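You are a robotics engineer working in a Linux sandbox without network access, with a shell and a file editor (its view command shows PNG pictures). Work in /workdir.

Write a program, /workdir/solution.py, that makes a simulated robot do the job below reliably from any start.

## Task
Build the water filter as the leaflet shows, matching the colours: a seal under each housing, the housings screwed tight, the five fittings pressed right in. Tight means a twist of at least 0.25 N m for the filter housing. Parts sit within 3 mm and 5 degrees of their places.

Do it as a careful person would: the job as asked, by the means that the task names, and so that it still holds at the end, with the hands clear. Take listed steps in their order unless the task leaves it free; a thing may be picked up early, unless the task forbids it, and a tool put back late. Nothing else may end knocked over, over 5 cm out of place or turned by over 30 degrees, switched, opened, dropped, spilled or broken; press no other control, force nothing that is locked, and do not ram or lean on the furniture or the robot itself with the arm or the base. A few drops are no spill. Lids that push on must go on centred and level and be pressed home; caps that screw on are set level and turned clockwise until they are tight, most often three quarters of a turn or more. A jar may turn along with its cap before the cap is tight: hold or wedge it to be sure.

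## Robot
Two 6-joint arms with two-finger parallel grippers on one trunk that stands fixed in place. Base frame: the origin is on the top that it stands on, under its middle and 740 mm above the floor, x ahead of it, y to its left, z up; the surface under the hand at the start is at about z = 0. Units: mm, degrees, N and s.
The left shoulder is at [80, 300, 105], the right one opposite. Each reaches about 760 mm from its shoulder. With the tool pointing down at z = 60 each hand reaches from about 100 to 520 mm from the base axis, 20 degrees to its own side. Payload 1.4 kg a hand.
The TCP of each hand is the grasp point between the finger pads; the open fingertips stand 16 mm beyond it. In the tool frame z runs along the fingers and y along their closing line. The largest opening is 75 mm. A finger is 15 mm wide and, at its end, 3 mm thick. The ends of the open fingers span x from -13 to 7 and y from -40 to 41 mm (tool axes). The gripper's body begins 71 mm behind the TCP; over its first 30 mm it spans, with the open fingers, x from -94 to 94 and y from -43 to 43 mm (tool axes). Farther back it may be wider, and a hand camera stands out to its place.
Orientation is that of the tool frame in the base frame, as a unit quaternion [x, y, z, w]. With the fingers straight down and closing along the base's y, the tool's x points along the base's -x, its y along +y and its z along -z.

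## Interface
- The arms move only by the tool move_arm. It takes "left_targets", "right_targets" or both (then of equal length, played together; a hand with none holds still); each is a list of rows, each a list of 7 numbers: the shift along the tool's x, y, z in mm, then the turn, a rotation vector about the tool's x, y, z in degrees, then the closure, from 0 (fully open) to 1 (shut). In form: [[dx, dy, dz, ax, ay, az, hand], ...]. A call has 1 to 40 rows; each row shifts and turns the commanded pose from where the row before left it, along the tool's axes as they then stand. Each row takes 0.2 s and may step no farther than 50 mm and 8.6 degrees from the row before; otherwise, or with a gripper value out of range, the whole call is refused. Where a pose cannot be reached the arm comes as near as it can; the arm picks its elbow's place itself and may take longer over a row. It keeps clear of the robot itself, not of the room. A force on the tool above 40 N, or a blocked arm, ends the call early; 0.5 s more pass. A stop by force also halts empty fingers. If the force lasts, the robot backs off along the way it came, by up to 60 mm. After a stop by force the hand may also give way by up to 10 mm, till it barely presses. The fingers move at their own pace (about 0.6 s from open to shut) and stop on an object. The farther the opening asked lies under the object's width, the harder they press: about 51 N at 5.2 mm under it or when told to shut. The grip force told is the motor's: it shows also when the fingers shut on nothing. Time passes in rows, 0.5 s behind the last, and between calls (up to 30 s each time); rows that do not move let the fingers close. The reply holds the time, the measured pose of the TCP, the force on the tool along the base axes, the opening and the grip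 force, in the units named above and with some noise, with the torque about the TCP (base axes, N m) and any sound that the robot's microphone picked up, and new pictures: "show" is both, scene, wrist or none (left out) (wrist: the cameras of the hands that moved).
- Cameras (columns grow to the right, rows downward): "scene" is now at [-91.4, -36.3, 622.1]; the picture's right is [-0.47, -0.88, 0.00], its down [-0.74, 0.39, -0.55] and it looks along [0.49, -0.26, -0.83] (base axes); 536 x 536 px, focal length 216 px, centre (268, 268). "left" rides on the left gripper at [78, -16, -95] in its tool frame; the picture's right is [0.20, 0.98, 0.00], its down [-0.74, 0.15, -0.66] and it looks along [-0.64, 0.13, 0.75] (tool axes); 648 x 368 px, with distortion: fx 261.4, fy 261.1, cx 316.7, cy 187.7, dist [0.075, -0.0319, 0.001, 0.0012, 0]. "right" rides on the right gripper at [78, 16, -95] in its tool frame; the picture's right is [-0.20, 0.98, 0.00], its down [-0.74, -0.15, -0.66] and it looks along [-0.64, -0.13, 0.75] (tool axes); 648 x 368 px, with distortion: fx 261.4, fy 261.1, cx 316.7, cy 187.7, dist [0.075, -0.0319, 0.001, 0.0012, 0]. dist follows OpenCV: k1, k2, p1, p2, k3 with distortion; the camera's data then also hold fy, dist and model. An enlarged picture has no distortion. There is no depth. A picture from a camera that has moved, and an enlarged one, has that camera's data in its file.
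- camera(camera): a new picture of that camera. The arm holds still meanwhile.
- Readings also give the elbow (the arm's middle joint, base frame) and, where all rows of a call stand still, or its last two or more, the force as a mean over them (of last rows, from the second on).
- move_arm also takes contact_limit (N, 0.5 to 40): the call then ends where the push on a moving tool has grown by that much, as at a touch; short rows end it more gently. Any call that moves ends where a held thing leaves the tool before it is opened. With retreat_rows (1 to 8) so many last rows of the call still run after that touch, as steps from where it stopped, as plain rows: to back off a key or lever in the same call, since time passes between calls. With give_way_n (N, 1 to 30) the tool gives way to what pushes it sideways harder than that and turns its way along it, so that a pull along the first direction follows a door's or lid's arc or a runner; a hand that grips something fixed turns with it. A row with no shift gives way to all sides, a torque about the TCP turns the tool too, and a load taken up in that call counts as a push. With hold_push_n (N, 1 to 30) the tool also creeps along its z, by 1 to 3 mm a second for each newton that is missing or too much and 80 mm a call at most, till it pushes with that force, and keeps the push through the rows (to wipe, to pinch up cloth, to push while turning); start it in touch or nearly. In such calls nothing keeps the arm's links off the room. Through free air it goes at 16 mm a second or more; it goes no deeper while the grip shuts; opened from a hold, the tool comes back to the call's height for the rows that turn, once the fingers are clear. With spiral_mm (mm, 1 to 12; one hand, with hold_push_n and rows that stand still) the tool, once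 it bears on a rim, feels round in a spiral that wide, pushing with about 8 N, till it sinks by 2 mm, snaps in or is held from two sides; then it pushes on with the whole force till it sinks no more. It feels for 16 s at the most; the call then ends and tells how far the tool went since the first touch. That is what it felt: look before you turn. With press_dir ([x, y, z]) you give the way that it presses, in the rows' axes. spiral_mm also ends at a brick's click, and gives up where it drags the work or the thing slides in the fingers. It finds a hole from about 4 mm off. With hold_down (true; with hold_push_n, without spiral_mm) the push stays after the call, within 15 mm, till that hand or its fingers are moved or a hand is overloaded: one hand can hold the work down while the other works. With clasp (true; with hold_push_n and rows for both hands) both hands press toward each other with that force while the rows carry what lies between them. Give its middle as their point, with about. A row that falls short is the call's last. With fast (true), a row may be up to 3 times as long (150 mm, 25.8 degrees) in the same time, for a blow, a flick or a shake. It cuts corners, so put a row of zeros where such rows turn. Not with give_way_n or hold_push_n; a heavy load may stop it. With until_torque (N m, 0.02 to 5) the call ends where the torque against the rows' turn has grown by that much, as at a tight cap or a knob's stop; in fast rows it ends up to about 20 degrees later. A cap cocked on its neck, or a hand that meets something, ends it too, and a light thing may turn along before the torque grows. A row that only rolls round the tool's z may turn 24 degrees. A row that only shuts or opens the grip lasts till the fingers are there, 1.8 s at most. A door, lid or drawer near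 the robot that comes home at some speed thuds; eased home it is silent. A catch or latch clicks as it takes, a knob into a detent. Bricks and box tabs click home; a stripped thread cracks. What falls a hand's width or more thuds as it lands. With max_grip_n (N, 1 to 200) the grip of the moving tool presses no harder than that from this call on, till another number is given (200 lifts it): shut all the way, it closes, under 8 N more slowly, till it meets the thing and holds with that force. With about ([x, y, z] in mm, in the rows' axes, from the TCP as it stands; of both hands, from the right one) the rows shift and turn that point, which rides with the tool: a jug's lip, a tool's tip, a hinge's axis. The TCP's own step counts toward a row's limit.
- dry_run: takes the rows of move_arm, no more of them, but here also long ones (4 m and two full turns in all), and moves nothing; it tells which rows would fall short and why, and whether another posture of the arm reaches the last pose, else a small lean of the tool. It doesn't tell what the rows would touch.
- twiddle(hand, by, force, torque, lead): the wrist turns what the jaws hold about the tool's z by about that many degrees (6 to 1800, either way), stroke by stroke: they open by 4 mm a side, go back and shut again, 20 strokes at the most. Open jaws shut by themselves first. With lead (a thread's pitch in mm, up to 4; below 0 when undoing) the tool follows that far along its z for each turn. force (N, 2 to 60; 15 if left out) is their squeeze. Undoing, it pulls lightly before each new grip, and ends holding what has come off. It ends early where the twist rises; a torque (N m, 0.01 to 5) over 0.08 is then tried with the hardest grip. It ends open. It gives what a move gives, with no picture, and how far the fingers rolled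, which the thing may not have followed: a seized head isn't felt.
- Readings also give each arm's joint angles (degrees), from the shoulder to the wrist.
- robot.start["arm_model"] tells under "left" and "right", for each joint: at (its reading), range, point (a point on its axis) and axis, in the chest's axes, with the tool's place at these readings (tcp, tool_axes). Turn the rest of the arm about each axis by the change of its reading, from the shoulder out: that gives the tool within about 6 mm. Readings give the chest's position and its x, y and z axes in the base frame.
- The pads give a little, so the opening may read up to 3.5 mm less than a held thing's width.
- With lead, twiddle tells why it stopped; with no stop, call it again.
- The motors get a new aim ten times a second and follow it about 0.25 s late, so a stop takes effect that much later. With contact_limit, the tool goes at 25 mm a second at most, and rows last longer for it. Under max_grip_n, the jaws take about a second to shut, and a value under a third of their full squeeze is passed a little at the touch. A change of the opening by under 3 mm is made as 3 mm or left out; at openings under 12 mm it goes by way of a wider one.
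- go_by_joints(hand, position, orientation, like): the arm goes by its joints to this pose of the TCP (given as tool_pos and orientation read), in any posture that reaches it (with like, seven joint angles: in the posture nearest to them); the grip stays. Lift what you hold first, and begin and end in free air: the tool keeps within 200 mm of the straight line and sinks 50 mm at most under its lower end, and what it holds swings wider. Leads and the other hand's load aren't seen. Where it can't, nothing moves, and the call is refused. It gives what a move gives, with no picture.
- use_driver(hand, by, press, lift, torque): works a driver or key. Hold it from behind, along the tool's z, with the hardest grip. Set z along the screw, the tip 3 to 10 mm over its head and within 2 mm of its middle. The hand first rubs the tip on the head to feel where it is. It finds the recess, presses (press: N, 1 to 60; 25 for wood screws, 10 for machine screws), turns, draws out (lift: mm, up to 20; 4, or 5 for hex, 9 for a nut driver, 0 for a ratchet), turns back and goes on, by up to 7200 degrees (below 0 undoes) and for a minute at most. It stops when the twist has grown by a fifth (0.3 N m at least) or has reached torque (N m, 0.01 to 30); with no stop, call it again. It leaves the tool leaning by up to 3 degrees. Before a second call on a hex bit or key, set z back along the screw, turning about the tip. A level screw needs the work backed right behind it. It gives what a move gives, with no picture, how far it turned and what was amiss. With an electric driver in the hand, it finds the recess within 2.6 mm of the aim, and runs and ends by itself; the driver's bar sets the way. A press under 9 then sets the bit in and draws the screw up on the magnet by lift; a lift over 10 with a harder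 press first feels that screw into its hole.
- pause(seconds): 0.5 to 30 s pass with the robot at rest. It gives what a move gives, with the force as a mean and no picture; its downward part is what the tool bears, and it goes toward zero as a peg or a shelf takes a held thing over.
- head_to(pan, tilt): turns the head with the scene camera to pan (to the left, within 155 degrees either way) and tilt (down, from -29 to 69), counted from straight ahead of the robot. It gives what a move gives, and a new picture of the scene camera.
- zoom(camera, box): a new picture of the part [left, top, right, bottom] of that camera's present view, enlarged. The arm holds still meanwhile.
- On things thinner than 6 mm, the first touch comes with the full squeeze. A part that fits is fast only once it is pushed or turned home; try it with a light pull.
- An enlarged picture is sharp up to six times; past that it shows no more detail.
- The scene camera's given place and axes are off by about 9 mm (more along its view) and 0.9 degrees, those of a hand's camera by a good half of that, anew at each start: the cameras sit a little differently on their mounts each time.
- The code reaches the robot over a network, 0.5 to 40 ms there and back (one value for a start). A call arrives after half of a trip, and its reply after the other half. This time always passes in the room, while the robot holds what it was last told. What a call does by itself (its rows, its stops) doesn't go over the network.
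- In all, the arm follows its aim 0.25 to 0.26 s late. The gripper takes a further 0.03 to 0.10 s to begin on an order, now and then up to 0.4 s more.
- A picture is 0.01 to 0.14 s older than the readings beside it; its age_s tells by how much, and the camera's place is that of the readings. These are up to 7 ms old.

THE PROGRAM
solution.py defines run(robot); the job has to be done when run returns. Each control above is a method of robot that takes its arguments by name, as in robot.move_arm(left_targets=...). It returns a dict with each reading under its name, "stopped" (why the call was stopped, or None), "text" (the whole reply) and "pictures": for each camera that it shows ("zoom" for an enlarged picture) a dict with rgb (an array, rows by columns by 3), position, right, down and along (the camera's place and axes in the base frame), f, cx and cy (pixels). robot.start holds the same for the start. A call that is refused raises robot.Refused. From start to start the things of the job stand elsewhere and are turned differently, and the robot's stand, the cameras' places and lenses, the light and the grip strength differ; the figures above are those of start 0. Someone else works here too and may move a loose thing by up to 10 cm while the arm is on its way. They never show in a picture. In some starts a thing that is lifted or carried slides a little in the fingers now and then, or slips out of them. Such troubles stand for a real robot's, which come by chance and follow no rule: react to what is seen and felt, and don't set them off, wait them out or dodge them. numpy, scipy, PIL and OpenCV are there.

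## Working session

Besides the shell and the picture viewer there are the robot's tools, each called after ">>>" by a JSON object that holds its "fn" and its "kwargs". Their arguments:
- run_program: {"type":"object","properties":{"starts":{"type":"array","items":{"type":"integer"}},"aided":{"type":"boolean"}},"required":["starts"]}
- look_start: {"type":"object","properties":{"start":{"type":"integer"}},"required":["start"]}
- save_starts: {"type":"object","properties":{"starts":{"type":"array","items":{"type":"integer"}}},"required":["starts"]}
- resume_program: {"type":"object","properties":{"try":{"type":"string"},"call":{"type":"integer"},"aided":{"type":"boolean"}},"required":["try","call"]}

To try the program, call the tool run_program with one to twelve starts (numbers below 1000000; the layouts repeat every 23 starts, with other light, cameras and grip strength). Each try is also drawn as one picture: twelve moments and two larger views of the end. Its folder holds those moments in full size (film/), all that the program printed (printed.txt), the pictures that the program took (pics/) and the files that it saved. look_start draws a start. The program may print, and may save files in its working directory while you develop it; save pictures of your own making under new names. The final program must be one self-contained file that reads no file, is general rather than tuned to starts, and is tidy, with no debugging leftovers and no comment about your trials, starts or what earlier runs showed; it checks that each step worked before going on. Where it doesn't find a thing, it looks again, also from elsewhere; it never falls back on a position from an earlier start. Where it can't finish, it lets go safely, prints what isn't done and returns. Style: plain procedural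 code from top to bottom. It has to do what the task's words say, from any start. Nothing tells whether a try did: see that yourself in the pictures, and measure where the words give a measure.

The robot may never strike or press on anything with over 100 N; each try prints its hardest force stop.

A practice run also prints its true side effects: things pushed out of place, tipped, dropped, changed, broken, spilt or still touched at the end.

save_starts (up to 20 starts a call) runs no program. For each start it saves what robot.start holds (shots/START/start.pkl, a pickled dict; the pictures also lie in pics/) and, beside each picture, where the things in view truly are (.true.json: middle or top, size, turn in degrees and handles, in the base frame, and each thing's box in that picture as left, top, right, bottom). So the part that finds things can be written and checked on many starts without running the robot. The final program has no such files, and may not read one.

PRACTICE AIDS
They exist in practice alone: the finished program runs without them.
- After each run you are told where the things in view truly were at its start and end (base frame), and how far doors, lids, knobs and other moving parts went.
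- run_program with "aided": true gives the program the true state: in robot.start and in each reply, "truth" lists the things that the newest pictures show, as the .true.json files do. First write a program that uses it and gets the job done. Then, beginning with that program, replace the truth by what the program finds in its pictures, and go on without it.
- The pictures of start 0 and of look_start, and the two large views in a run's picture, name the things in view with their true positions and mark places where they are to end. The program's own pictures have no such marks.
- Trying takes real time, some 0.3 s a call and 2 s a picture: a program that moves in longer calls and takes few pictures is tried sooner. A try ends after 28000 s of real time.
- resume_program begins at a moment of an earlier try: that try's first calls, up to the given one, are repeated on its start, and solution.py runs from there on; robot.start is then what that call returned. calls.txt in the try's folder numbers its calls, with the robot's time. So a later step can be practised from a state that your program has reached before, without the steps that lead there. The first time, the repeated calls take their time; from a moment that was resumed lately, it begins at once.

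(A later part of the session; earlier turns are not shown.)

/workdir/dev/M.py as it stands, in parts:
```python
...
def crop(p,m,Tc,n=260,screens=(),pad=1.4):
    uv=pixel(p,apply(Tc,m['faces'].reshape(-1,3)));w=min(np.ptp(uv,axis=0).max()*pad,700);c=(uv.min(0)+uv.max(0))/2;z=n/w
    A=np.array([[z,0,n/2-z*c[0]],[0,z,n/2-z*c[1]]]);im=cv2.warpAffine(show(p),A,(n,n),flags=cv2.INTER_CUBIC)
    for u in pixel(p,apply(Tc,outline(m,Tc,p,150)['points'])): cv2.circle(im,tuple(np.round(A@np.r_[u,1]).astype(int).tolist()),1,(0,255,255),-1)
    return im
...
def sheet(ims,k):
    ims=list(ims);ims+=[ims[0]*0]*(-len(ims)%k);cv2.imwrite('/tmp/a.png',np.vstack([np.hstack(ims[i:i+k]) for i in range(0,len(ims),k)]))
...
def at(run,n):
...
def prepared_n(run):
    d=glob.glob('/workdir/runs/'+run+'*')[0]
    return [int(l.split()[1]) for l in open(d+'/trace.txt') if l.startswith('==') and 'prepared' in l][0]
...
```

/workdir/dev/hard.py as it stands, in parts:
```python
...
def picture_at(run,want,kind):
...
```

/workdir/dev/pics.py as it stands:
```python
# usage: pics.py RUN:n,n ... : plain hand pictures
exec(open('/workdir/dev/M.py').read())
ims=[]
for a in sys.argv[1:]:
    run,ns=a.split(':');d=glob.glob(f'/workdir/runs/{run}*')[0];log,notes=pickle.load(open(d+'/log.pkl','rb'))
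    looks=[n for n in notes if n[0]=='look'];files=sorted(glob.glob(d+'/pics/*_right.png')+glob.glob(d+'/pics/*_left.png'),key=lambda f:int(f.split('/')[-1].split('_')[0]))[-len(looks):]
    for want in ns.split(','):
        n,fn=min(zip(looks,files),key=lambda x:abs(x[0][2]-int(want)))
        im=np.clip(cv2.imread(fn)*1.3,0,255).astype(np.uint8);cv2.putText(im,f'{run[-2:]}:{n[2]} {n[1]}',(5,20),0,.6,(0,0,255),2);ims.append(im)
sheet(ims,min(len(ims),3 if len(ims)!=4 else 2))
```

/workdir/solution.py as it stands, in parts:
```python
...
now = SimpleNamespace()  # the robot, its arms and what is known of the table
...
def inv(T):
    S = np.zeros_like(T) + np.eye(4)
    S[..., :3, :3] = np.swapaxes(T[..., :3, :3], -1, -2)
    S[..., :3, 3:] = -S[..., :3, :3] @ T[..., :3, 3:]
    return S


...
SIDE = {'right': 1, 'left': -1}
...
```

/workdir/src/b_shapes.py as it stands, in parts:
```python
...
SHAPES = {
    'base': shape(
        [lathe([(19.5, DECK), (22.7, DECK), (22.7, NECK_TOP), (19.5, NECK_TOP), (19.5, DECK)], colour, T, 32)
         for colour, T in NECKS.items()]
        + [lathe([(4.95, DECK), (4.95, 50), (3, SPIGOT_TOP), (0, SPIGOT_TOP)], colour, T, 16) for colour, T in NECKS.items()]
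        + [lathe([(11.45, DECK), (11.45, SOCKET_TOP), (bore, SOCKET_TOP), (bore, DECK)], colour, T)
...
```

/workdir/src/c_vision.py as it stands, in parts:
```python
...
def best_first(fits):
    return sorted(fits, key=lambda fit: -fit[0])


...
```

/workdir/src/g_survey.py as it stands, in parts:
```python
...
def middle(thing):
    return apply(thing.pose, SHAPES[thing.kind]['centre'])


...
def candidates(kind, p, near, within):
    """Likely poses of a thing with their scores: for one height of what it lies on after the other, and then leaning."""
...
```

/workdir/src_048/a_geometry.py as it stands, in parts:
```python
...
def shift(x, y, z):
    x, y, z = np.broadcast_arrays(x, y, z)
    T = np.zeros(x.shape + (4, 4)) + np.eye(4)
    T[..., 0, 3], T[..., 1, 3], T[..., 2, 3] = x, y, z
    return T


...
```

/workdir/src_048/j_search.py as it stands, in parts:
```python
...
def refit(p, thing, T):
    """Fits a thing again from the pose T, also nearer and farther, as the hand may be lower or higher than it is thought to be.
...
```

```bash
cd /workdir; cat > /tmp/s1.py <<'E'
import glob,re,numpy as np
errs={}
for d in sorted(glob.glob('runs/04[58]_*')):
    L=open(d+'/trace.txt').read().split('\n')
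    last=None
    for i,l in enumerate(L):
        if l.startswith('  seen'): last=l
        if l.startswith('  grip') and last:
            w=l.split();k=last.split()[2]
            ok=abs(float(w[2])-float(w[3]))<5
            errs.setdefault(k,[]).append((float(last.split()[-1]),ok))
        if l.startswith('  LAY'):
            nxt=[x for x in L[i:i+8] if x.startswith('  seen')]
            if nxt and nxt[0].split()[2] in('gauge','bung','knob'): print(d[5:],l[6:],'->',nxt[0][7:])
for k,v in errs.items():
    e=np.array([a for a,o in v if o]);print(k,len(e),np.round(np.quantile(e,[0,.05,.25,.5,.75,.95,1]),1),'bad',[a for a,o in v if not o])
E
python /tmp/s1.py | cut -c1-190; cat dev/hard.py; cat dev/odd.py | head -30
```

```text
# plans for things as a recorded picture shows them: hard.py RUN:kind:n ...
exec(open('/workdir/dev/M.py').read());cv2.setNumThreads(1)
def picture_at(run,want,kind):
    d=glob.glob(f'/workdir/runs/{run}*')[0];log,notes=pickle.load(open(d+'/log.pkl','rb'))
    looks=[n for n in notes if n[0]=='look'];files=sorted(glob.glob(d+'/pics/*_right.png')+glob.glob(d+'/pics/*_left.png'),key=lambda f:int(f.split('/')[-1].split('_')[0]))[-len(looks):]
    n,fn=min(zip(looks,files),key=lambda x:abs(x[0][2]-want));at_clean(run,n[2])
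    p=picture(dict(n[8],rgb=cv2.imread(fn)[...,::-1].copy()));p['pose']=n[3];faces=apply(inv(n[4]),hand_faces(n[5]));p['screens'].append(screen(p,faces))
    for uv in pixel(p, faces[faces[..., 2].min(1) > 5]): cv2.fillConvexPoly(p['known'], np.round(uv).astype(np.int32), 1)
    p['known'] &= p['label'] == COLOURS.index('black')
    for a in now.arms.values(): a.held=None
    now.things=[t for t in now.things if t.pose is not None and (t.kind!=kind or t.seat)]
    for t in now.things: account_for(p,t.kind,t.pose)
    account_for(p,'base',now.base);now.hints=[(kind,n[3][:3,3]*[1,1,0],110)]
    return p
def trial(th):
    seat=seat_for(th.kind,SOCKETS[th.kind][1] if th.kind in SOCKETS else th.kind if th.kind in NECKS else next((s.colour for s in now.seats if s.kind==th.kind and not s.sits),'black'))
    for k in range(4):
        t0=time.time();plan=plan_fetch([th],seat);tell(plan)
        if not plan or plan.place is None: break
        arm=now.arms[plan.hand];arm.held,arm.in_hand,arm.grasp,arm.opening=th,inv(plan.grasp.tool),plan.grasp,plan.grasp.width;th.pose=None
        options=[(plan.hand,[present_grasp(plan.hand)],np.zeros(1))]
        lay=plan_relay(th,seat,options,RELAY_COST+2,SHAPES[th.kind]['rests'][:2]);hung=False
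        if not lay or lay.cost>2*HANGING_COST:
            c,pose=hanging(th.kind,present_grasp(plan.hand));lay=plan_relay(th,seat,options,50,[pose]) or lay;hung=round(c,1)
        print('      lay',lay and (round(lay.cost,1),'hung',hung,lay.place[:3,3].round(),lay.place[2,:3]),'%.0fs'%(time.time()-t0))
        arm.held=None
        if not lay: break
        R=spun(th.kind,SHAPES[th.kind]['rests']).reshape(-1,4,4);r=R[(R[:,2,:3]@lay.place[2,:3]).argmax()]
        T=lay.place@twist([0,0,0,*unit(np.cross(r[2,:3],lay.place[2,:3]))*angle_between(r[2,:3],lay.place[2,:3])])
        th.pose=raised(T,-apply(T,SHAPES[th.kind]['corners'])[:,2].min())
if __name__=='__main__' and len(sys.argv)>1 and ':' in sys.argv[1]:
  for a in sys.argv[1:]:
    run,kind,n=a.split(':');p=picture_at(run,int(n),kind)
    fits=best_first([f for fits in candidates(kind,p,p['pose'][:3,3],420) for f in fits if plausible(kind,f[1])])
    th=SimpleNamespace(kind=kind,pose=fits[0][1],seat=None,doubtful=False,relays=0,trouble=dict.fromkeys(SIDE,0));now.things.append(th)
    print(a,'%.2f'%fits[0][0],middle(th),th.pose[:3,2]);trial(th)
import glob,re,sys,collections
rows=[]
for d in sorted(sum([glob.glob(f'/workdir/runs/{b}*') for b in sys.argv[1:]],[])):
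    L=[re.sub(' +',' ',l).replace('[ ','[').replace(' ]',']') for l in open(d+'/trace.txt').read().split('\n')];plan=None
    for i,l in enumerate(L):
        m=re.match(r'PLAN (\d+) (\w+) ([\d.]+) (\w+) (\[.*?\]).*?(odd)? (\[[^\[]*?\]) (\[[^\[]*?\]) (\[[^\[]*?\])$',l)
        if m: plan=m
        if l.startswith(' seen'): seen=l.split()
        g=re.match(r' grip (\d+) ([\d.]+) ([\d.]+) (\[.*?\])',l)
        if g and plan and 'odd' in plan[0] and plan[2] in ('bung','gauge','elbow','knob'):
            out='ok'
            for l2 in L[i+1:]:
                if l2.startswith(('PLAN','DROP')): break
                if l2.startswith('Setback'):
                    out='MISS' if 'missed' in l2 else 'LEFT' if 'come along' in l2 else 'SLIP' if 'slip' in l2 or 'left the tool' in l2 else 'ok'; break
            rnd=lambda s:' '.join('%d'%round(float(v)) for v in s.strip('[]').split())
            rows.append((plan[2],out,f"{d[-11:-8]}:{d[-2:]}:{g[1]} {plan[2][:3]} {out} c{float(plan[3]):.0f} {plan[4][0]} @{rnd(plan[5])} z{plan[7]} p{rnd(plan[8])} w{float(g[3]):.0f}>{float(g[2]):.0f} d{rnd(g[4])} s{seen[3]}"))
for r in sorted(rows,key=lambda r:r[:2]): print(r[2])Traceback (most recent call last):
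  File "/tmp/s1.py", line 11, in <module>
    errs.setdefault(k,[]).append((float(last.split()[-1]),ok))
                                  ~~~~~^^^^^^^^^^^^^^^^^^
ValueError: could not convert string to float: '1.]'
```

```bash
cd /workdir; grep -v '^  found\|^  search' runs/048_start50/trace.txt | sed -n 1,110p | cut -c1-170
```

```text
  ends 12 0.04 bottom [343.5 117.7  28.3]
  mark 14 right 0 0.78 [ 2.8 19.1 -0.3 -0.8 -2.9  1.5]
  mark 16 right 0 0.78 [12.3  2.4  4.9 -0.1 -0.8 -0.2]
  mark 19 right 0 0.74 [-2.   1.5 -3.3 -0.2  0.4 -0.2]
  mark 21 right 0 0.80 [ 0.2  2.  -0.5  0.4 -0.4  0.2]
  mark 23 right 0 0.78 [-0.1  0.7  0.   0.  -0.1 -0.1]
  mark 25 right 0 0.73 [ 0.7  0.2  0.3  0.7 -0.5  0.2]
  mark 27 right 0 0.77 [-0.9 -0.1  0.3  0.8  0.2 -0. ]
  mark 29 right 0 0.81 [-0.8 -0.3  0.6  0.3  0.   0.1]
  mark 31 right 1 0.71 [-13.5 -11.1   0.1  -0.1   0.7   2.4]
  mark 33 right 1 0.71 [ 6.7  0.2 -0.2  0.   0.5  0.1]
  mark 36 right 1 0.58 [-13.2  -1.3  -0.5  -0.5   0.4   0.1]
  mark 38 right 1 0.67 [-12.   -2.3   0.   -0.2   0.4  -0.2]
  mark 40 right 1 0.88 [-17.1  -0.5   0.3  -0.1   0.3   0. ]
calibrated right 40 12 [np.float64(91.0518847032837)]
  mark 43 left 0 0.73 [-1.9 -0.4 -6.5  3.4  1.   2. ]
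  mark 45 left 0 0.73 [ 7.8  0.4 -8.5  1.4  0.6 -0.2]
  mark 47 left 0 0.73 [ 5.5  3.2 -2.2  0.8  0.3 -0.2]
  mark 49 left 0 0.77 [ 0.9  0.9 -1.8  0.2  0.2 -0.3]
  mark 51 left 0 0.73 [ 0.3 -0.1 -3.7  0.4 -0.1 -0.5]
  mark 53 left 0 0.71 [-1.4  0.9  1.   0.8  0.1 -0.3]
  mark 55 left 0 0.71 [-0.  -0.3  1.8  0.6  0.   0. ]
  mark 57 left 0 0.72 [1.  0.1 0.  0.8 0.5 0.1]
  mark 59 left 1 0.90 [-12.5   1.9   0.8  -0.7   0.2  -0.1]
  mark 61 left 1 0.79 [-5.   1.6  1.4 -0.7  0.2 -0.1]
  mark 63 left 1 0.67 [-3.9  0.9  2.  -0.9  0.2 -0.2]
  travel 64 7.4 [-0.6  5.2 -1.6]
  mark 65 left 1 0.73 [-0.8  1.2 -0.5 -0.4  0.2  0. ]
calibrated left 65 12 [np.float64(160.03439737411833)]
rack [-5.6 -1.   0.6  0.3 -4.5  2.4]
  drift 76 [ 0.1  1.1 -3.2  1.1  0.1  0.6]
== 79 prepared cpu 42 t 218
PLAN 80 seal -0.0 right [ 411.9 -137.5   18.4]   [-0.  0. -1.] [ 0. 26. 18.] [  0   0 -28]
  seen 84 seal 0.81 1.00 [ 410.9 -140.4   15.6] [-1.1 -2.9 -2.8] [ 0. -0.  1.] -3.1
  at 86 [-1.8  0.1 -0.8] [-0.9 -0.5  1.3]
  grip 88 4.8 4.7 [-2.2  1.9  0.1] [-1.7  0.6  6.1]
  held 90 0.65 [-2.   1.   0.5] 3.0 4.8
SEAT 90 seal 0.0 225
== 90 held seal cpu 43 t 243
  held 92 0.69 [-1.5  0.1  0.1] 0.4 4.8
  off 92 base 0.80 [-0.5  0.6 -0.9] [ 0.7 -1.1 31.9] [0.1 0.3] [-0.5 -1.1  1.5]
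  held 94 0.70 [ 0.  -0.1  1.2] 1.9 4.8
  off 94 base 0.79 [-0.9  0.6 -0.6] [ 0.7 -1.1 19.8] [-1.5  1.3] [-0.3 -0.2  0.9]
  held 97 0.64 [-0.1 -0.   0.2] 0.2 4.8
  off 97 base 0.85 [-0.5  0.6 -0.7] [-0.7  0.2 14. ] [-0.2 -0.3] [-1.  -0.3  4.6]
  measured 100 0.87 base 0.82 [   0.5    1.1    1.4   -0.2   -0.2 -134.3] True
== 100 mounted seal cpu 44 t 260
== 100 done seal cpu 44 t 260
PLAN 101 seal -0.0 right [416.5 -50.6  18.4]   [-0.  0. -1.] [  0. -26.  18.] [  0   0 -28]
  seen 103 seal 0.79 0.99 [415.6 -51.   15.3] [-1.  -0.4 -3.1] [-0. -0.  1.] -3.1
  at 105 [ 0.5 -0.1 -1.1] [0.6 0.4 3.7]
  grip 107 5.0 4.7 [ 0.  -2.5 -0.2] [-0.5  0.2  5.4]
  held 109 0.59 [2.4 0.9 0.5] 2.0 4.8
SEAT 109 seal 0.1 45
== 109 held seal cpu 46 t 279
STOP 110  [ 1.  -0.7  1.1] [ 59.4  -3.6  29.   60.9  -0.9 -72.6] [ 0.3  0.5 -0.2  0.3 -0.4 -0.5]
Setback: the right arm was stopped in row 18 (right hand): the held thing left the tool
   at 110 ['complete', 'mount', 'bring', 'travel', 'drive', 'send']
  held 111 0.13 [-4.  -0.2 -0.4] 5.4 0.0
Setback: the seal has slipped out
   at 111 ['check_hold']
PLAN 122 seal -0.0 right [ 407.2 -224.6   18.5]   [-0.  0. -1.] [  0. -26.  18.] [  0   0 -28]
  seen 125 seal 0.92 0.99 [ 405.9 -225.7   16.4] [-1.3 -1.1 -2. ] [0. 0. 1.] -2.1
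  at 127 [ 0.1 -0.9 -0.2] [0.4 0.6 2.2]
  grip 129 5.0 4.7 [ 0.7 -2.9  1.2] [ 0.7 -0.9  6.9]
  held 131 0.57 [3.5 1.5 0.2] 1.9 5.0
SEAT 131 seal 0.4 225
== 131 held seal cpu 52 t 315
  held 133 0.60 [-0.4 -0.9  0.1] 1.1 5.0
  off 133 base 0.74 [-0.2 -0.4 -1.2] [ 0.3 -1.5 32.4] [-1.1  0. ] [ 0.9 -1.1  0.4]
  held 135 0.58 [1.6 1.9 0.3] 4.0 4.8
  off 135 base 0.75 [-0.3 -0.6 -1.3] [-0.8  0.4 24.3] [3. 3.] [ 0.  -0.6  2.7]
STOP 136  [0.  0.1 0.8] [38.1  4.8 24.  57.2  1.9 87. ] [ 0.2 -1.6  3.9 -4.8  1.2  0.4]
Setback: the right arm was stopped in row 3 (right hand): the held thing left the tool
   at 136 ['insert', 'pinpoint', 'drive', 'send']
  held 137 0.22 [ -2.7 -12.4  -9.4] 22.1 0.0
  measured 140 0.29 base 0.68 [   0.6   -1.3    5.8    0.    -0.  -127.3] True
  measured 144 0.32 base 0.76 [   0.2   -0.2    7.3   -0.     0.1 -136.3] True
  measured 146 0.31 base 0.76 [  -0.4   -0.1    6.2   -0.     0.1 -131.5] True
  measured 148 0.32 base 0.70 [  -0.2   -0.5    8.7    0.1   -0.  -129.6] True
  seen 149 seal 0.39 0.62 [ 244.6 -106.5   62.9] [-4.7  6.4  8. ] [0.1 0.1 1. ] 56.7
  seen 151 seal 0.39 0.61 [ 247.1 -108.9   55.6] [-2.2  4.1  0.7] [0.1 0.1 1. ] 50.8
Setback: the seal does not sit right
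   at 151 ['complete', 'mount', 'unseat']
PLAN 168 seal 3.5 right [ 246.6 -122.9   32.9]   [-0.  0. -1.] [ 0. 26. 18.] [  0   0 -28]
  seen 170 seal 0.71 0.98 [ 239.4 -125.6   44.5] [-7.2 -2.7 11.6] [-0.2 -0.3  0.9] 1.9
PLAN 171 seal 0.4 right [ 239.4 -125.6   42.6]   [-0.  0. -1.] [ 0. 26. 18.] [  0   0 -28]
  seen 173 seal 0.84 0.94 [ 239.4 -125.8   43.9] [-0.  -0.2  1.3] [-0.2 -0.4  0.9] 0.6
  at 175 [ 0.   1.2 -0. ] [ 0.6 -1.   1.9]
  grip 177 5.5 4.7 [ 0.8 -0.2  2.2] [-0.6  0.1  1.5]
  held 179 0.57 [ 0.2 -0.3 -0.4] 4.3 5.5
SEAT 179 seal 0.7 315
== 179 held seal cpu 89 t 421
  held 181 0.56 [ 0.9 -0.  -0.6] 2.4 5.5
  off 181 base 0.74 [-0.2 -0.2 -1. ] [-0.6  1.5 34.9] [-1.3 -2. ] [1.7 1.5 1.3]
  held 183 0.62 [ 0.5  0.1 -0.4] 0.4 5.5
  off 183 base 0.75 [-0.6 -0.2 -1.4] [-1.2 -0.3 24.3] [-0.2  0.4] [-1.3 -1.6  1.4]
  held 188 0.61 [-0.3 -0.  -0. ] 0.0 5.5
  off 188 base 0.75 [-0.8 -0.1 -2.4] [ 0.1 -0.7 24.6] [-0.1 -0.2] [ 2.2  1.  15.6]
Setback: something is in the way of the seal
   at 188 ['insert']
  held 189 0.62 [-0.8  0.  -0.2] 0.2 5.5
Setback: the seal has to be brought in anew
   at 190 ['complete', 'mount', 'bring']
  held 191 0.63 [ 0.   0.  -0.1] 0.1 5.5
SEAT 192 seal 1.3 0
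== 192 held seal cpu 90 t 440
  held 194 0.61 [-1.3  0.   0.2] 0.4 5.5
  off 194 base 0.65 [-0.6 -0.1 -1.2] [ 0.6  0.3 29.6] [0.3 0. ] [ 1.8  1.9 -0.5]
  held 196 0.57 [ 0.7 -0.5 -0. ] 3.4 5.5
```

```bash
cd /workdir; sed -i "s/if l.startswith('  seen'): last=l/if l.startswith('  seen') and not l.endswith(']'): last=l/" /tmp/s1.py; python /tmp/s1.py | cut -c1-190; python dev/pics.py 048_start50:137,140,173,188; grep -c . runs/048_start50/trace.txt; grep '^PLAN\|^Setback\|^==\|^  LAY' runs/048_start50/trace.txt | sed -n 22,75p | cut -c1-90
```

```text
045_start35 626 11.3 [158.9  31.3  10. ] [ 0.3 -0.9  0. ] -> 632 bung 0.85 1.00 [165.6  13.9  11.2] [ 1.3 -2.3  1.2] [ 0.4 -0.9 -0. ]
045_start35 839 15.0 [192.5  67.9  13. ] [-1.   0.1  0. ] -> 845 knob 0.72 0.89 [168.8  71.   16. ] [-4.8  1.6  3. ] [-1.   0.1  0. ]
045_start35 858 8.3 [108.9 113.6   2.5] [ 0.2 -0.8  0.5] -> 864 knob 0.77 0.97 [110.1  97.4  12.4] [-3.1 -0.3  0.4] [ 0.1 -0.9  0.5]
045_start36 664 20.2 [231.  169.3  10. ] [ 1.  -0.1  0. ] -> 670 bung 0.93 0.98 [246.7 165.6   9.9] [-0.3 -2.6 -0.1] [ 1.  -0.1 -0. ]
045_start36 683 17.5 [245.1 153.2  10. ] [1.  0.2 0. ] -> 689 bung 0.94 1.00 [262.6 158.2  10.1] [1.8 2.2 0.1] [ 1.   0.2 -0. ]
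045_start36 963 10.2 [ 235.1 -404.     2.5] [-0.2  0.8  0.5] -> 969 knob 0.84 0.96 [ 231.  -384.3   12.9] [0.2 3.9 0.9] [0.2 1.  0. ]
045_start36 979 10.0 [ 359.7 -206.3    2.5] [-0.8 -0.3  0.5] -> 985 knob 0.68 0.99 [ 341.4 -216.1   12.9] [-3.1 -3.4  0.9] [-0.9 -0.4  0. ]
045_start36 995 15.8 [ 314.7 -227.8    2.5] [-0.9  0.   0.5] -> 1001 knob 0.76 0.93 [ 298.2 -234.1   11.6] [-0.1 -6.3 -0.4] [-0.8 -0.3  0.5]
045_start36 1011 8.4 [ 249.3 -348.9    2.5] [-0.4  0.8  0.5] -> 1017 knob 0.87 0.97 [ 242.2 -334.2   12.3] [0.7 0.3 0.3] [-0.4  0.8  0.5]
045_start38 1142 9.7 [ 507.2 -285.     2.5] [-0.3  0.8  0.5] -> 1148 knob 0.65 0.92 [ 497.4 -276.2   11.4] [-4.9 -6.9 -0.6] [-0.3  0.8  0.5]
045_start38 1159 9.2 [ 519.3 -308.6    2.5] [-0.3  0.8  0.5] -> 1165 knob 0.78 0.88 [ 510.2 -297.3   10.4] [-2.9 -4.  -1.6] [-0.5  0.7  0.5]
045_start38 1176 9.7 [216.9 194.4   2.5] [-0.8 -0.4  0.5] -> 1182 knob 1.00 0.99 [204.2 181.6  14. ] [ 2.2 -5.8  2. ] [-0.7 -0.5  0.5]
045_start39 642 11.3 [124.1 -88.4  10. ] [ 0.5 -0.9  0. ] -> 648 bung 0.92 1.00 [ 127.7 -104.9   10.8] [-4.  -2.4  0.8] [ 0.5 -0.9  0. ]
045_start39 660 11.3 [176.   17.9  10. ] [-0.6 -0.8  0. ] -> 666 bung 0.87 1.00 [168.5   7.5  10.3] [1.5 2.8 0.3] [-0.6 -0.8  0. ]
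045_start39 898 7.5 [188.  134.5   2.5] [-0.9 -0.1  0.5] -> 904 knob 0.81 0.97 [175.4 125.4  13. ] [ 3.7 -6.6  1. ] [-0.7 -0.5  0.5]
045_start40 704 39.6 [254.8 -49.9  10. ] [-1.  -0.3  0. ] -> 710 bung 0.76 0.99 [241.2 -58.2  10.7] [ 1.7 -3.7  0.7] [-1.  -0.3  0. ]
045_start40 720 14.2 [295.2 -82.7   0. ] [0. 0. 1.] -> 726 bung 0.99 1.00 [293.1 -83.8  16.5] [-2.  -1.1  0.5] [-0. -0.  1.]
045_start41 609 11.2 [192.2  76.9  10. ] [-1.   0.2  0. ] -> 615 bung 0.63 0.81 [176.9  83.3  10.8] [0.5 4.  0.8] [-1.   0.2 -0. ]
045_start41 955 28.7 [ 258.2 -429.     2.5] [-0.4  0.7  0.5] -> 961 knob 0.67 0.86 [ 240.2 -417.9   19.4] [-9.7 -3.1  7.4] [ 0. -0. -1.]
045_start42 591 12.1 [173.3  30.5  10. ] [0.7 0.8 0. ] -> 597 bung 0.90 0.97 [184.7  46.4  10.7] [0.9 4.  0.7] [ 0.7  0.8 -0. ]
045_start42 660 10.9 [329.7 -47.4  17. ] [-0.8  0.5  0. ] -> 667 gauge 0.74 0.94 [319.  -25.4  16.2] [ 4.9 12.  -0.8] [-0.9  0.5 -0. ]
045_start42 699 10.9 [325.2 -12.9  17. ] [-0.6  0.8  0. ] -> 705 gauge 0.55 0.76 [319.3   6.2  14.9] [ 5.   4.1 -2.1] [-0.6  0.8  0. ]
045_start42 1089 10.3 [321.4 -43.7   2.5] [-0.3  0.8  0.5] -> 1095 knob 0.52 0.62 [314.3 -30.   10.6] [-2.1 -1.9 -1.4] [-0.3  0.8  0.5]
045_start43 859 8.6 [ 116.2 -100.     0. ] [0. 0. 1.] -> 865 bung 0.40 0.67 [ 118.5 -101.4   16. ] [ 2.3 -1.4 -0. ] [ 0. -0.  1.]
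045_start44 752 11.1 [183.9  81.9   2.5] [ 0.7 -0.5  0.5] -> 762 knob 0.85 0.94 [194.8  71.   14.6] [-1.6 -1.2 -0. ] [ 0.6 -0.6  0.5]
045_start45 631 7.7 [263.5 130.    0. ] [0. 0. 1.] -> 637 gauge 0.64 0.78 [258.4 133.3  19.4] [-5.1  3.3  0.9] [-0. -0.  1.]
045_start45 835 11.9 [186.8 104.9  13. ] [-1.  -0.1  0. ] -> 842 knob 0.80 0.99 [167.8 108.6  14.1] [-0.1  5.8  1.1] [-1.  -0.1 -0. ]
045_start45 852 7.4 [305.1 105.4   2.5] [-0.8  0.3  0.5] -> 858 knob 0.91 0.95 [291.1 112.3  12.4] [1.7 2.  0.4] [-0.8  0.3  0.5]
045_start46 577 15.8 [237.8 -33.4  10. ] [-0.8  0.5  0. ] -> 583 bung 0.46 0.77 [212.3 -30.1   9.8] [-12.   -5.3  -0.2] [-0.8  0.5  0.3]
045_start46 862 13.2 [435.2 -19.    2.5] [ 0.8 -0.4  0.5] -> 868 knob 0.94 0.98 [447.8 -25.3  12.6] [-1.6  1.9  0.6] [ 0.8 -0.4  0.5]
048_start47 657 10.7 [506.   83.8  10. ] [-1.  -0.2  0. ] -> 663 bung 0.85 0.97 [487.8  78.4   6.9] [-2.4 -2.6 -3.1] [-1.  -0.2  0. ] -3.1
048_start47 721 12.1 [ 186.8 -172.2   17. ] [-0.9  0.4  0. ] -> 738 gauge 0.70 0.84 [ 143.7 -436.6   12.8] [ 2.4 -2.6 -3.9] [-0.9  0.5  0. ] -4.2
048_start48 675 17.1 [ 164.  -141.6   10. ] [0.9 0.4 0. ] -> 681 bung 0.96 0.98 [ 177.9 -130.4   11.1] [-0.9  5.2  1.1] [ 0.9  0.4 -0. ] 1.0
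048_start48 743 9.7 [ 169.5 -476.7    0. ] [0. 0. 1.] -> 749 gauge 0.80 0.82 [ 169.8 -477.8   18.2] [ 0.3 -1.  -0.3] [-0.  0.  1.] -0.3
048_start48 1485 20.0 [ 481.6 -433.3    2.5] [-0.5  0.7  0.5] -> 1491 knob 0.63 1.00 [ 412.9 -425.4    9.3] [-60.   -5.9  -2.7] [0.3 0.8 0.5] -2.3
048_start48 1505 18.7 [ 504.2 -384.4    2.5] [-0.3 -0.8  0.5] -> 1511 knob 0.69 0.93 [ 501.8 -394.3   13.2] [3.1 5.6 1.2] [-0.2 -0.8  0.5] 1.8
048_start49 610 13.4 [ 501.8 -317.2   10. ] [-0.3  1.   0. ] -> 616 bung 1.04 0.99 [ 488.2 -300.5   10.1] [-8.7  1.5  0.1] [-0.4  0.9  0. ] 0.1
048_start49 679 9.7 [ 496.7 -281.3    0. ] [0. 0. 1.] -> 685 gauge 0.79 0.85 [ 500.1 -280.5   17.3] [ 3.4  0.9 -1.2] [ 0. -0.  1.] -1.3
048_start49 1245 8.5 [229.7  74.5   2.5] [-0.9 -0.1  0.5] -> 1251 knob 0.97 0.92 [211.9  73.5  16.1] [-1.5  1.5  4.1] [-0.9 -0.1  0.5] 4.1
048_start51 686 15.0 [130.7 -91.4  10. ] [ 0.1 -1.   0. ] -> 692 bung 1.02 0.99 [ 134.6 -110.8   12.5] [ 1.9 -3.5  2.5] [ 0.1 -1.   0. ] 2.5
048_start52 689 17.3 [502.4  48.5  10. ] [-0.9  0.5  0. ] -> 695 bung 1.07 1.00 [488.1  63.2   5.9] [-0.6  6.4 -4.1] [-0.9  0.5  0.1] -4.1
048_start52 769 10.0 [ 187.6 -247.4    0. ] [0. 0. 1.] -> 775 gauge 1.03 0.89 [ 189.1 -247.7   18.2] [ 1.5 -0.3 -0.3] [-0. -0.  1.] -0.4
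048_start52 937 9.4 [ 496.7 -328.6   13. ] [-0.2  1.   0. ] -> 943 knob 0.94 1.00 [ 487.6 -310.    11.5] [-4.5  0.2 -1.5] [-0.2  1.   0. ] -2.3
048_start53 630 11.5 [159.8  55.4  10. ] [ 0.1 -1.   0. ] -> 636 bung 0.99 1.00 [160.2  40.8  12.7] [-0.5  1.4  2.7] [ 0. -1.  0.] 2.7
048_start53 1567 13.4 [140.2  38.5   2.5] [-0.5 -0.7  0.5] -> 1573 knob 0.94 0.99 [119.   38.4  13.3] [-12.1  13.6   1.3] [-0.8 -0.3  0.5] 1.3
048_start53 1583 10.9 [186.7 141.3   2.5] [-0.  -0.9  0.5] -> 1589 knob 0.79 1.00 [191.8 124.6  12.1] [ 5.6 -0.3  0.1] [ 0.1 -0.8  0.6] -1.0
048_start54 687 12.1 [160.4  84.4  10. ] [-0.9  0.4  0. ] -> 695 bung 1.02 0.98 [144.5  88.9  18.7] [-1.  -1.5  8.7] [-0.9  0.4  0. ] 8.9
048_start54 767 11.7 [328.8 -66.6   0. ] [0. 0. 1.] -> 773 gauge 1.11 0.98 [330.  -66.1  20.4] [1.3 0.5 1.9] [0. 0. 1.] 1.9
048_start54 1219 14.7 [293.5 132.    2.5] [-0.8  0.2  0.5] -> 1225 knob 0.92 1.00 [278.1 142.3  18.1] [0.4 5.6 6.1] [-0.7  0.5  0.5] 6.4
048_start55 688 8.5 [418.5   0.2   0. ] [0. 0. 1.] -> 694 bung 0.98 1.00 [440.2  43.6   3.1] [ 21.7  43.5 -12.9] [0. 0. 1.] -12.9
048_start56 607 8.4 [ 207.2 -513.8    0. ] [0. 0. 1.] -> 613 bung 1.10 1.00 [ 205.3 -509.8   15.6] [-1.9  4.1 -0.4] [-0. -0.  1.] -0.5
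048_start57 632 15.4 [248.9  83.7  10. ] [-1.  0.  0.] -> 638 bung 0.88 0.98 [234.3  92.   13.4] [1.4 7.6 3.4] [-1.   0.1  0. ] 3.4
048_start57 1176 11.4 [ 515.2 -204.9    2.5] [-0.4  0.8  0.5] -> 1182 knob 0.80 0.95 [ 509.7 -184.5   10.7] [ 2.3  5.9 -1.3] [-0.3  0.8  0.5] -0.9
048_start58 731 11.0 [142.4 -75.3  10. ] [ 0.1 -1.   0. ] -> 737 bung 0.83 1.00 [142.4 -93.3  12.7] [-2.  -2.2  2.7] [ 0.1 -1.  -0. ] 2.4
seal 47 [-8.8 -2.8 -0.8  0.7  2.   4.1  6.1] bad [-0.8, -6.7, -7.7, -4.3, -7.1, 0.1, -1.6, -0.6, 0.8, -2.3]
yellow 11 [-4.1 -3.8  0.2  0.7  0.8  2.3  3.7] bad []
black 11 [-4.6 -4.  -2.3  0.1  1.8  2.7  2.7] bad []
orange 11 [-3.1 -3.  -2.3 -0.9  1.4  2.8  2.9] bad []
housing 61 [-6.9 -4.3 -1.9  0.   1.6  3.6  5.2] bad []
bung 22 [-8.7 -6.9 -1.9  1.   1.6  2.9  3.5] bad []
gauge 13 [-5.1 -4.1 -1.9 -1.5 -0.2  0.8  1.2] bad [3.6, -2.6]
elbow 194 [-6.5 -3.1 -0.2  0.9  1.8  3.6  7. ] bad [-6.5, -6.2, -0.8, -1.2, -1.5]
spout 6 [-1.2 -1.2 -1.  -0.5 -0.   0.2  0.3] bad []
knob 13 [-4.  -3.7 -3.3  0.7  1.5  6.4  6.6] bad [0.1, 0.1]
358
  LAY 204 4.0 [ 149.2 -110.4   -0.1] [0. 0. 1.]
PLAN 211 seal 0.1 left [ 147.8 -109.7    3. ]   [-0.  0. -1.] [  0. -26.  18.] [  0   0 -2
PLAN 219 seal 0.2 left [ 156.7 -166.5    4. ]   [-0.  0. -1.] [ 0. 26. 18.] [  0   0 -28]
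Setback: the left arm could not reach a place
PLAN 228 seal 2.6 left [ 157.5 -166.4    3.3]   [-0.  0. -1.] [ 0. 26. 18.] [  0   0 -28]
== 237 held seal cpu 97 t 520
Setback: something is in the way of the seal
Setback: the seal has to be brought in anew
== 251 held seal cpu 98 t 541
Setback: something is in the way of the seal
Setback: the seal has to be brought in anew
  LAY 265 10.4 [ 133.3 -141.7   -0.1] [0. 0. 1.]
PLAN 272 seal 3.1 right [ 137.8 -143.2    2.6]   [-0.  0. -1.] [ 0. 26. 18.] [  0   0 -28]
== 282 held seal cpu 105 t 605
Setback: something is in the way of the seal
Setback: the seal has to be brought in anew
== 295 held seal cpu 107 t 629
Setback: the seal does not sit right
PLAN 344 seal 5.4 right [ 234.5 -118.8   44.4]   [-0.  0. -1.] [ 0. 26. 18.] [  0   0 -28]
== 354 held seal cpu 120 t 750
Setback: the seal does not sit right
PLAN 370 seal 7.7 right [ 251.7 -109.3   40.6]   [-0.  0. -1.] [ 0. 26. 18.] [  0   0 -28]
Setback: the seal did not come along
PLAN 383 seal 7.2 left [ 250.1 -107.6   40.7]   [-0.  0. -1.] [  0. -26.  18.] [  0   0 -2
Setback: the fingers missed the seal
PLAN 392 seal 9.3 left [ 249.  -105.4   41. ]   [-0.  0. -1.] [  0. -26.  18.] [  0   0 -2
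Setback: the fingers missed the seal
PLAN 403 seal 10.8 right [ 248.5 -106.9   41.8]   [-0.  0. -1.] [  0. -26.  18.] [  0   0 
Setback: the fingers missed the seal
PLAN 415 seal 12.6 left [ 248.4 -109.2   41.7]   [-0.  0. -1.] [  0. -26.  18.] [  0   0 -
Setback: the seal did not come along
PLAN 431 seal 37.4 right [ 250.4 -107.9   34.7]   [-0.2  0.  -1. ] [ 0.6 26.  19.1] [  0  
Setback: the fingers missed the seal
PLAN 440 seal 18.4 right [ 246.4 -111.3   37.6]   [-0.  0. -1.] [ 0. 26. 18.] [  0   0 -28
Setback: the seal did not come along
PLAN 452 seal 20.6 right [ 248.5 -110.4   38.2]   [-0.  0. -1.] [ 0. 26. 18.] [  0   0 -28
Setback: the fingers missed the seal
PLAN 463 seal 22.7 left [ 249.3 -110.9   37.8]   [-0.3  0.  -0.9] [ 1.5 26.  20.1] [  0   
Setback: the seal did not come along
PLAN 477 seal 37.4 left [ 249.7 -112.1   34.8]   [-0.2  0.  -1. ] [  0.6 -26.   19.1] [  0
Setback: the seal did not come along
Setback: giving up on the seal
```

View /tmp/a.png

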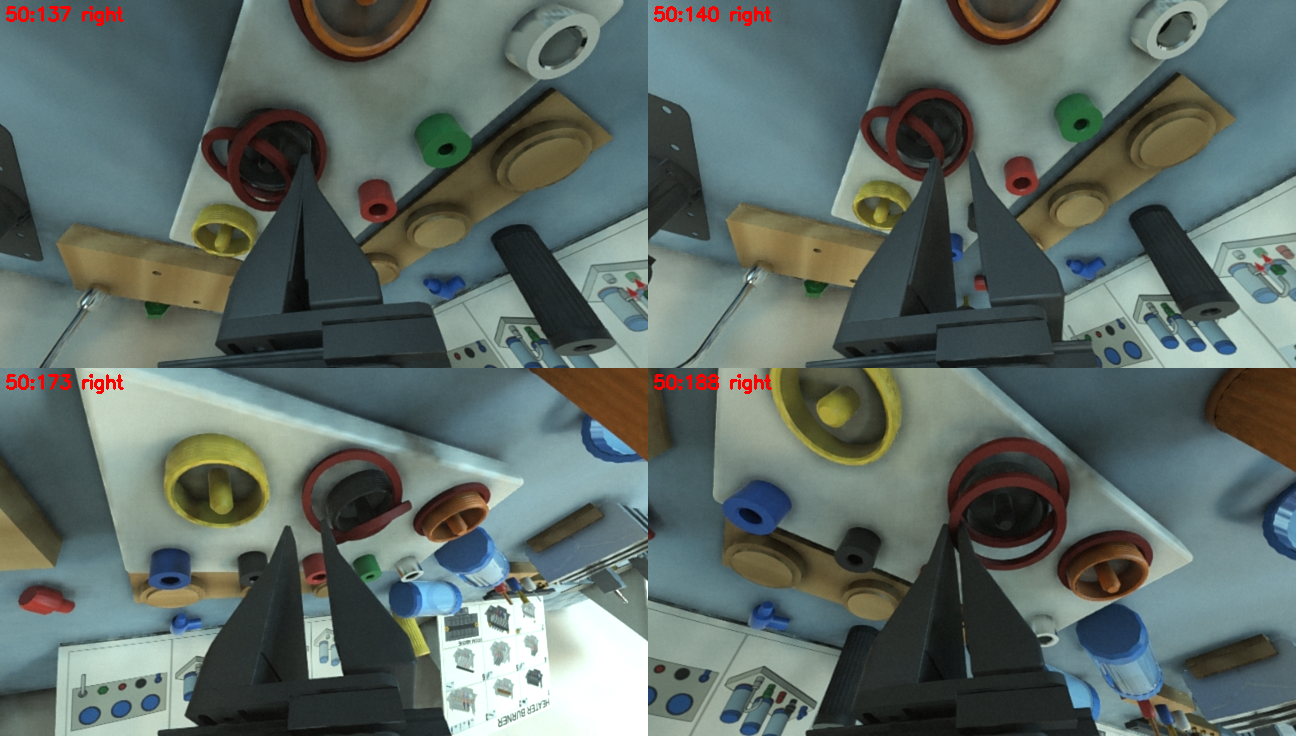

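```bash
cd /workdir; grep '^  found\|^  search' runs/048_start50/trace.txt | sed -n 16,40p | cut -c1-150; grep -n -A32 '^== 295' runs/048_start50/trace.txt | cut -c1-150 | cut -d- -f2-; python dev/pics.py 048_start50:242,346,372,442
```

```text
  search 65 right ['spout'] [ 426.  -200.7    8.1] 58 of 397
  search 68 left ['spout'] [407.2 211.5   8. ] 60 of 348
  search 71 right ['spout'] [ 194.3 -255.4   11.8] 47 of 330
  search 74 left ['spout'] [ 127.5 -386.4    8. ] 49 of 779
  found 79 spout 0.64 [ 147.8 -380.4   33.3] [-0.  0.  1.]
  found 122 seal 0.55 [ 246.6 -122.9   32.9] [-0. -0.  1.]
  search 160 left ['seal'] [394.  146.6   8. ] 68 of 431
  search 163 right ['seal'] [192.4 -47.5   8.4] 48 of 374
  search 166 right ['seal'] [ 413.8 -264.4    8.3] 79 of 333
220:== 295 held seal cpu 107 t 629
  held 297 0.57 [ 0.5  0.1 -0.2] 0.4 4.8
  off 297 base 0.71 [-0.8 -0.2 -0.9] [ 1.9  0.6 30.5] [-0.4  0.6] [1.8 0.9 0.5]
  held 299 0.60 [-2.3 -1.   0.5] 4.4 4.8
  off 299 base 0.71 [-0.8 -0.5 -0.8] [-0.   1.7 23.6] [1.3 4. ] [2.4 2.4 2.2]
  held 305 0.39 [ 1.4 -2.3  2.1] 12.4 5.5
  off 305 base 0.70 [-0.3 -1.2 -1. ] [ 0.3  3.2 15.8] [-2.  11.8] [-0.7  0.7  4.6]
  MISS 306 next [ 0.3 -0.3  0. ] [0.1 1.1 0. ]
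  held 308 0.32 [-0.   0.6  0.4] 7.9 5.7
  off 308 base 0.69 [-0.6  1.1  0.7] [ 2.1 -1.  18. ] [-6.2  4. ] [ 1.4  3.7 -1.7]
  held 314 0.33 [ 1.5  0.9 -1.7] 10.4 5.7
  off 314 base 0.65 [-1.1  0.3 -0.7] [-1.5 -4.9 17.7] [-9.3  1.7] [-0.1 -1.5  5.5]
  MISS 315 next [ 1.4 -0.7  0. ] [-0.5 -0.5  0. ]
  held 317 0.26 [0.7 0.5 0.7] 7.1 5.7
  off 317 base 0.61 [-0.1  1.3  0.7] [ 3.1 -1.2 20.2] [ 0.3 -0.3] [ 1.2 -0.4 -1.5]
  held 323 0.22 [ 3.  -0.7 -1. ] 3.5 5.5
  off 323 base 0.61 [-1.6  0.4 -0.5] [ 3.   0.5 13.5] [0.1 0.1] [ 1.2 -0.6  0. ]
  MISS 324 next [-0.3  0.   0. ] [ 0. -0.  0.]
  held 326 0.21 [-2.3  1.7  6.2] 10.7 5.5
  off 326 base 0.63 [-0.2  1.2  0.7] [-2.6 -2.  22. ] [0.3 0.4] [ 1.5 -0.4 -2.6]
  held 332 0.22 [-0.8 -0.7  0.8] 5.2 5.5
  off 332 base 0.60 [-1.3  0.3 -0.8] [ 2.2  2.2 15. ] [-0.3 -0. ] [0. 0. 2.]
  MISS 333 next [ 0.  -0.3  0. ] [0.9 0.7 0. ]
  measured 336 0.18 base 0.63 [-0.3  0.3  4.6 -0.   0.  60.7] True
  measured 338 0.14 base 0.69 [-0.1 -0.1 -0.9 -0.  -0.  58.5] True
  measured 340 0.18 base 0.76 [-0.  -0.5 -0.1 -0.1 -0.1 59.7] True
  measured 342 0.14 base 0.70 [ 0.1 -0.   6.6  0.  -0.1 58.3] True
  seen 343 seal 0.82 0.98 [ 234.5 -118.8   44.8] [-15.2 -10.3  -3.8] [-0.3 -0.2  0.9] 0.4
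Setback: the seal does not sit right
   at 343 ['complete', 'mount', 'unseat']
PLAN 344 seal 5.4 right [ 234.5 -118.8   44.4]   [-0.  0. -1.] [ 0. 26. 18.] [  0   0 -28]
  seen 346 seal 0.81 0.97 [ 233.1 -119.8   45. ] [-1.4 -1.1  0.7] [-0.3 -0.2  0.9] 0.3
  at 350 [ 0.2  0.6 -0.6] [-0.3 -2.7  4.5]
```

View /tmp/a.png

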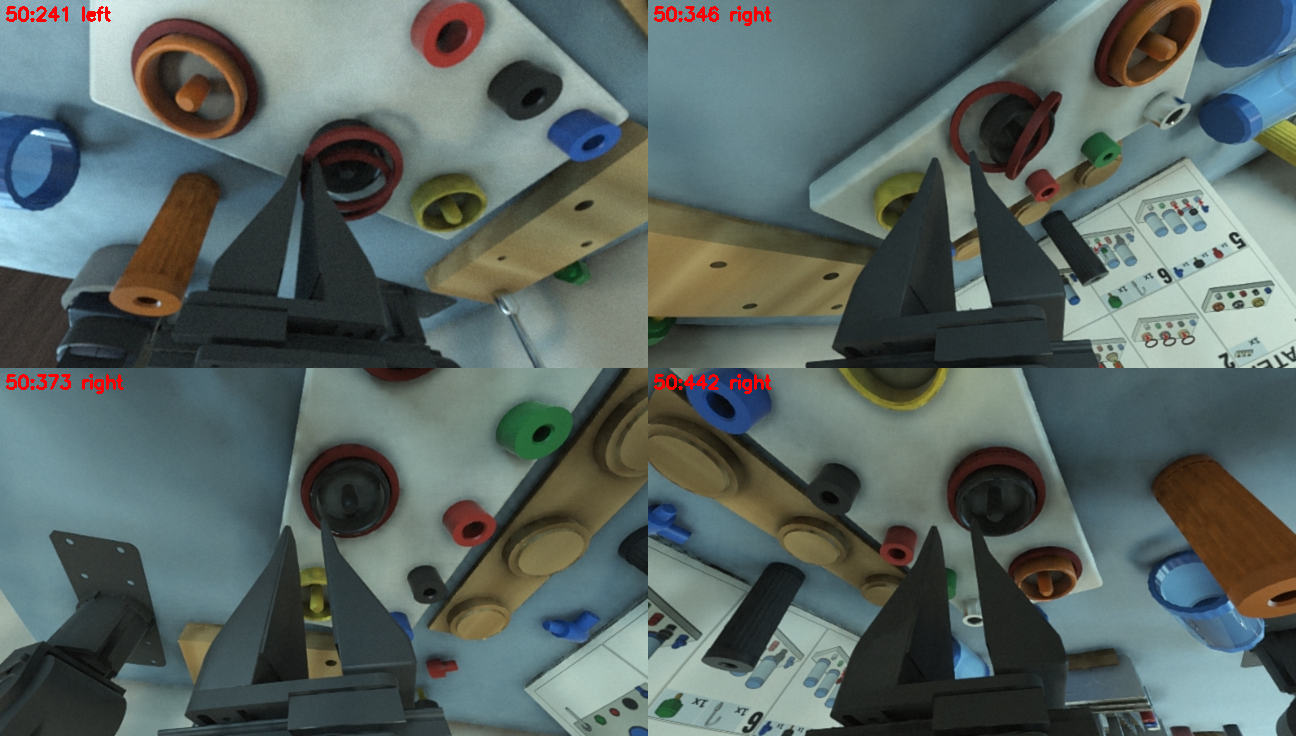

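```bash
cd /workdir; cat > /tmp/s2.py <<'E'
exec(open('/workdir/dev/hard.py').read().split("if __name__")[0])
p=picture_at('048_start55',694,'bung')
th=SimpleNamespace(kind='bung',pose=shift(418.5,.2,0),seat=None,doubtful=False,relays=0,trouble=dict.fromkeys(SIDE,0));now.things.append(th)
ims=[]
for fits in candidates('bung',p,middle(th),130):
    for s,T in best_first(fits)[:5]:
        r=refit(p,th,T);print('%.2f'%s,T[:3,2],T[:3,3],'-> %.2f'%r[0],r[1][:3,2],'%.1f'%r[2]);ims.append(crop(p,SHAPES['bung'],inv(p['pose'])@r[1]))
    break
sheet(ims,5)
at('048_start58',prepared_n('048_start58'));print(now.wall)
d='/workdir/runs/048_start58';print(sorted(glob.glob(d+'/pics/*'))[:3])
E
python /tmp/s2.py; cat dev/tints.py | head -30; cat dev/room.py
```

```text
0.70 [ 0. -0. -1.] [440.08  43.63  31.97] -> 0.86 [ 0.04 -0.04 -1.  ] -0.5
0.63 [0. 0. 1.] [441.92  42.43  -0.06] -> 1.03 [0. 0. 1.] -12.9
0.53 [-0.89  0.34  0.31] [462.34  35.25   4.95] -> 0.59 [-0.88  0.34  0.32] 0.1
0.40 [-1.   -0.06  0.  ] [463.7   45.64  10.02] -> 0.55 [-1.   -0.04 -0.01] -0.2
0.39 [-0.86 -0.52  0.  ] [458.86  55.81   9.99] -> 0.55 [-0.93 -0.37  0.  ] -6.4
-900.0
['/workdir/runs/048_start58/pics/000_left.json', '/workdir/runs/048_start58/pics/000_left.png', '/workdir/runs/048_start58/pics/000_right.json']
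exec(open('/workdir/dev/M.py').read());cv2.setNumThreads(1)
def geo(raw,base):
    log=np.log(cv2.GaussianBlur(raw['rgb'].astype('f'),(0,0),1)[::4,::4]+4);t=np.dstack([log[...,0]-log[...,1],log[...,2]-log[...,1],log.max(2)])
    p=dict(f=raw['f'],centre=np.array([raw['cx'],raw['cy']]),pose=camera_pose(raw));uv=np.mgrid[:t.shape[0],:t.shape[1]][::-1].transpose(1,2,0)*4.
    s=on_plane(p,uv,15);ok=(s[...,0]>60)&(s[...,0]<520)&(s[...,1]>-420)&(s[...,1]<200)&(distance(solids_of('base',base)[0],s)>40)&(t[...,2]>4.1)
    if ok.mean()<.05: return None
    x=t[ok];m=np.median(x,0)
    for _ in range(4): m=np.median(x[size(x[:,:2]-m[:2])<.1],0) if (size(x[:,:2]-m[:2])<.1).any() else m
    return m
for d in sorted(glob.glob('/workdir/runs/04[58]_*')):
    load(states(d)[0]);log,notes=pickle.load(open(d+'/log.pkl','rb'));out=d[-2:]
    looks=[n for n in notes if n[0]=='look'];files=sorted(glob.glob(d+'/pics/*_right.png')+glob.glob(d+'/pics/*_left.png'),key=lambda f:int(f.split('/')[-1].split('_')[0]))[-len(looks):]
    im=cv2.imread(sorted(glob.glob(d+'/pics/*scene.png'))[2])[...,::-1];P=now.scene['pose']
    out+=' scene '+str(geo(dict(rgb=im,f=now.scene['f']/4,cx=268,cy=268,position=P[:3,3],right=P[:3,0],down=P[:3,1],along=P[:3,2]),now.base))
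    for h in SIDE:
        ms=[geo(dict(n[8],rgb=cv2.imread(fn)[...,::-1]),now.base) for n,fn in zip(looks,files) if n[1]==h and n[6]!='housing'];ms=np.array([m for m in ms if m is not None])
        out+=f' {h[0]} {np.median(ms,0)} {(np.quantile(ms[:,:2],[.05,.95],0)-np.median(ms[:,:2],0)).T.ravel()}'
    print(out)
# usage: room.py RUN:n ... : the room map from above
exec(open('/workdir/dev/M.py').read())
def room_image():
    im=np.full(CELLS.shape[:2]+(3,),255,np.uint8)
    for (top,lean,f),c in zip(now.fields,((90,90,90),(180,220,255),(90,160,255),(0,60,255))): im[f==0]=c
    im[CELLS[...,1]<now.wall]=(200,200,200);im[now.unseen>0]=im[now.unseen>0]*.88
    for h,c in ((3,(0,160,0)),(40,(160,0,0)),(100,(160,0,160))):
        im[np.min([distance(s,CELLS+[0,0,h]) for s in obstacles('right')],0)<0]=c
    im=cv2.resize(im[::-1,::-1][:,90:390],None,fx=3,fy=3,interpolation=0)
    for t in now.things:
        if t.pose is not None and not t.seat:
            x,y,_=middle(t);cv2.putText(im,t.kind[:3],(int((796-y)/4*3-270),int((796-x)/4*3)),0,.45,(0,0,0),1)
    return im
if __name__=='__main__':
    ims=[]
    for a in sys.argv[1:]:
        run,n=a.split(':');at(run,int(n));im=room_image();cv2.putText(im,a,(5,20),0,.6,(0,0,255),2);ims.append(im)
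    sheet(ims,min(len(ims),2))
```

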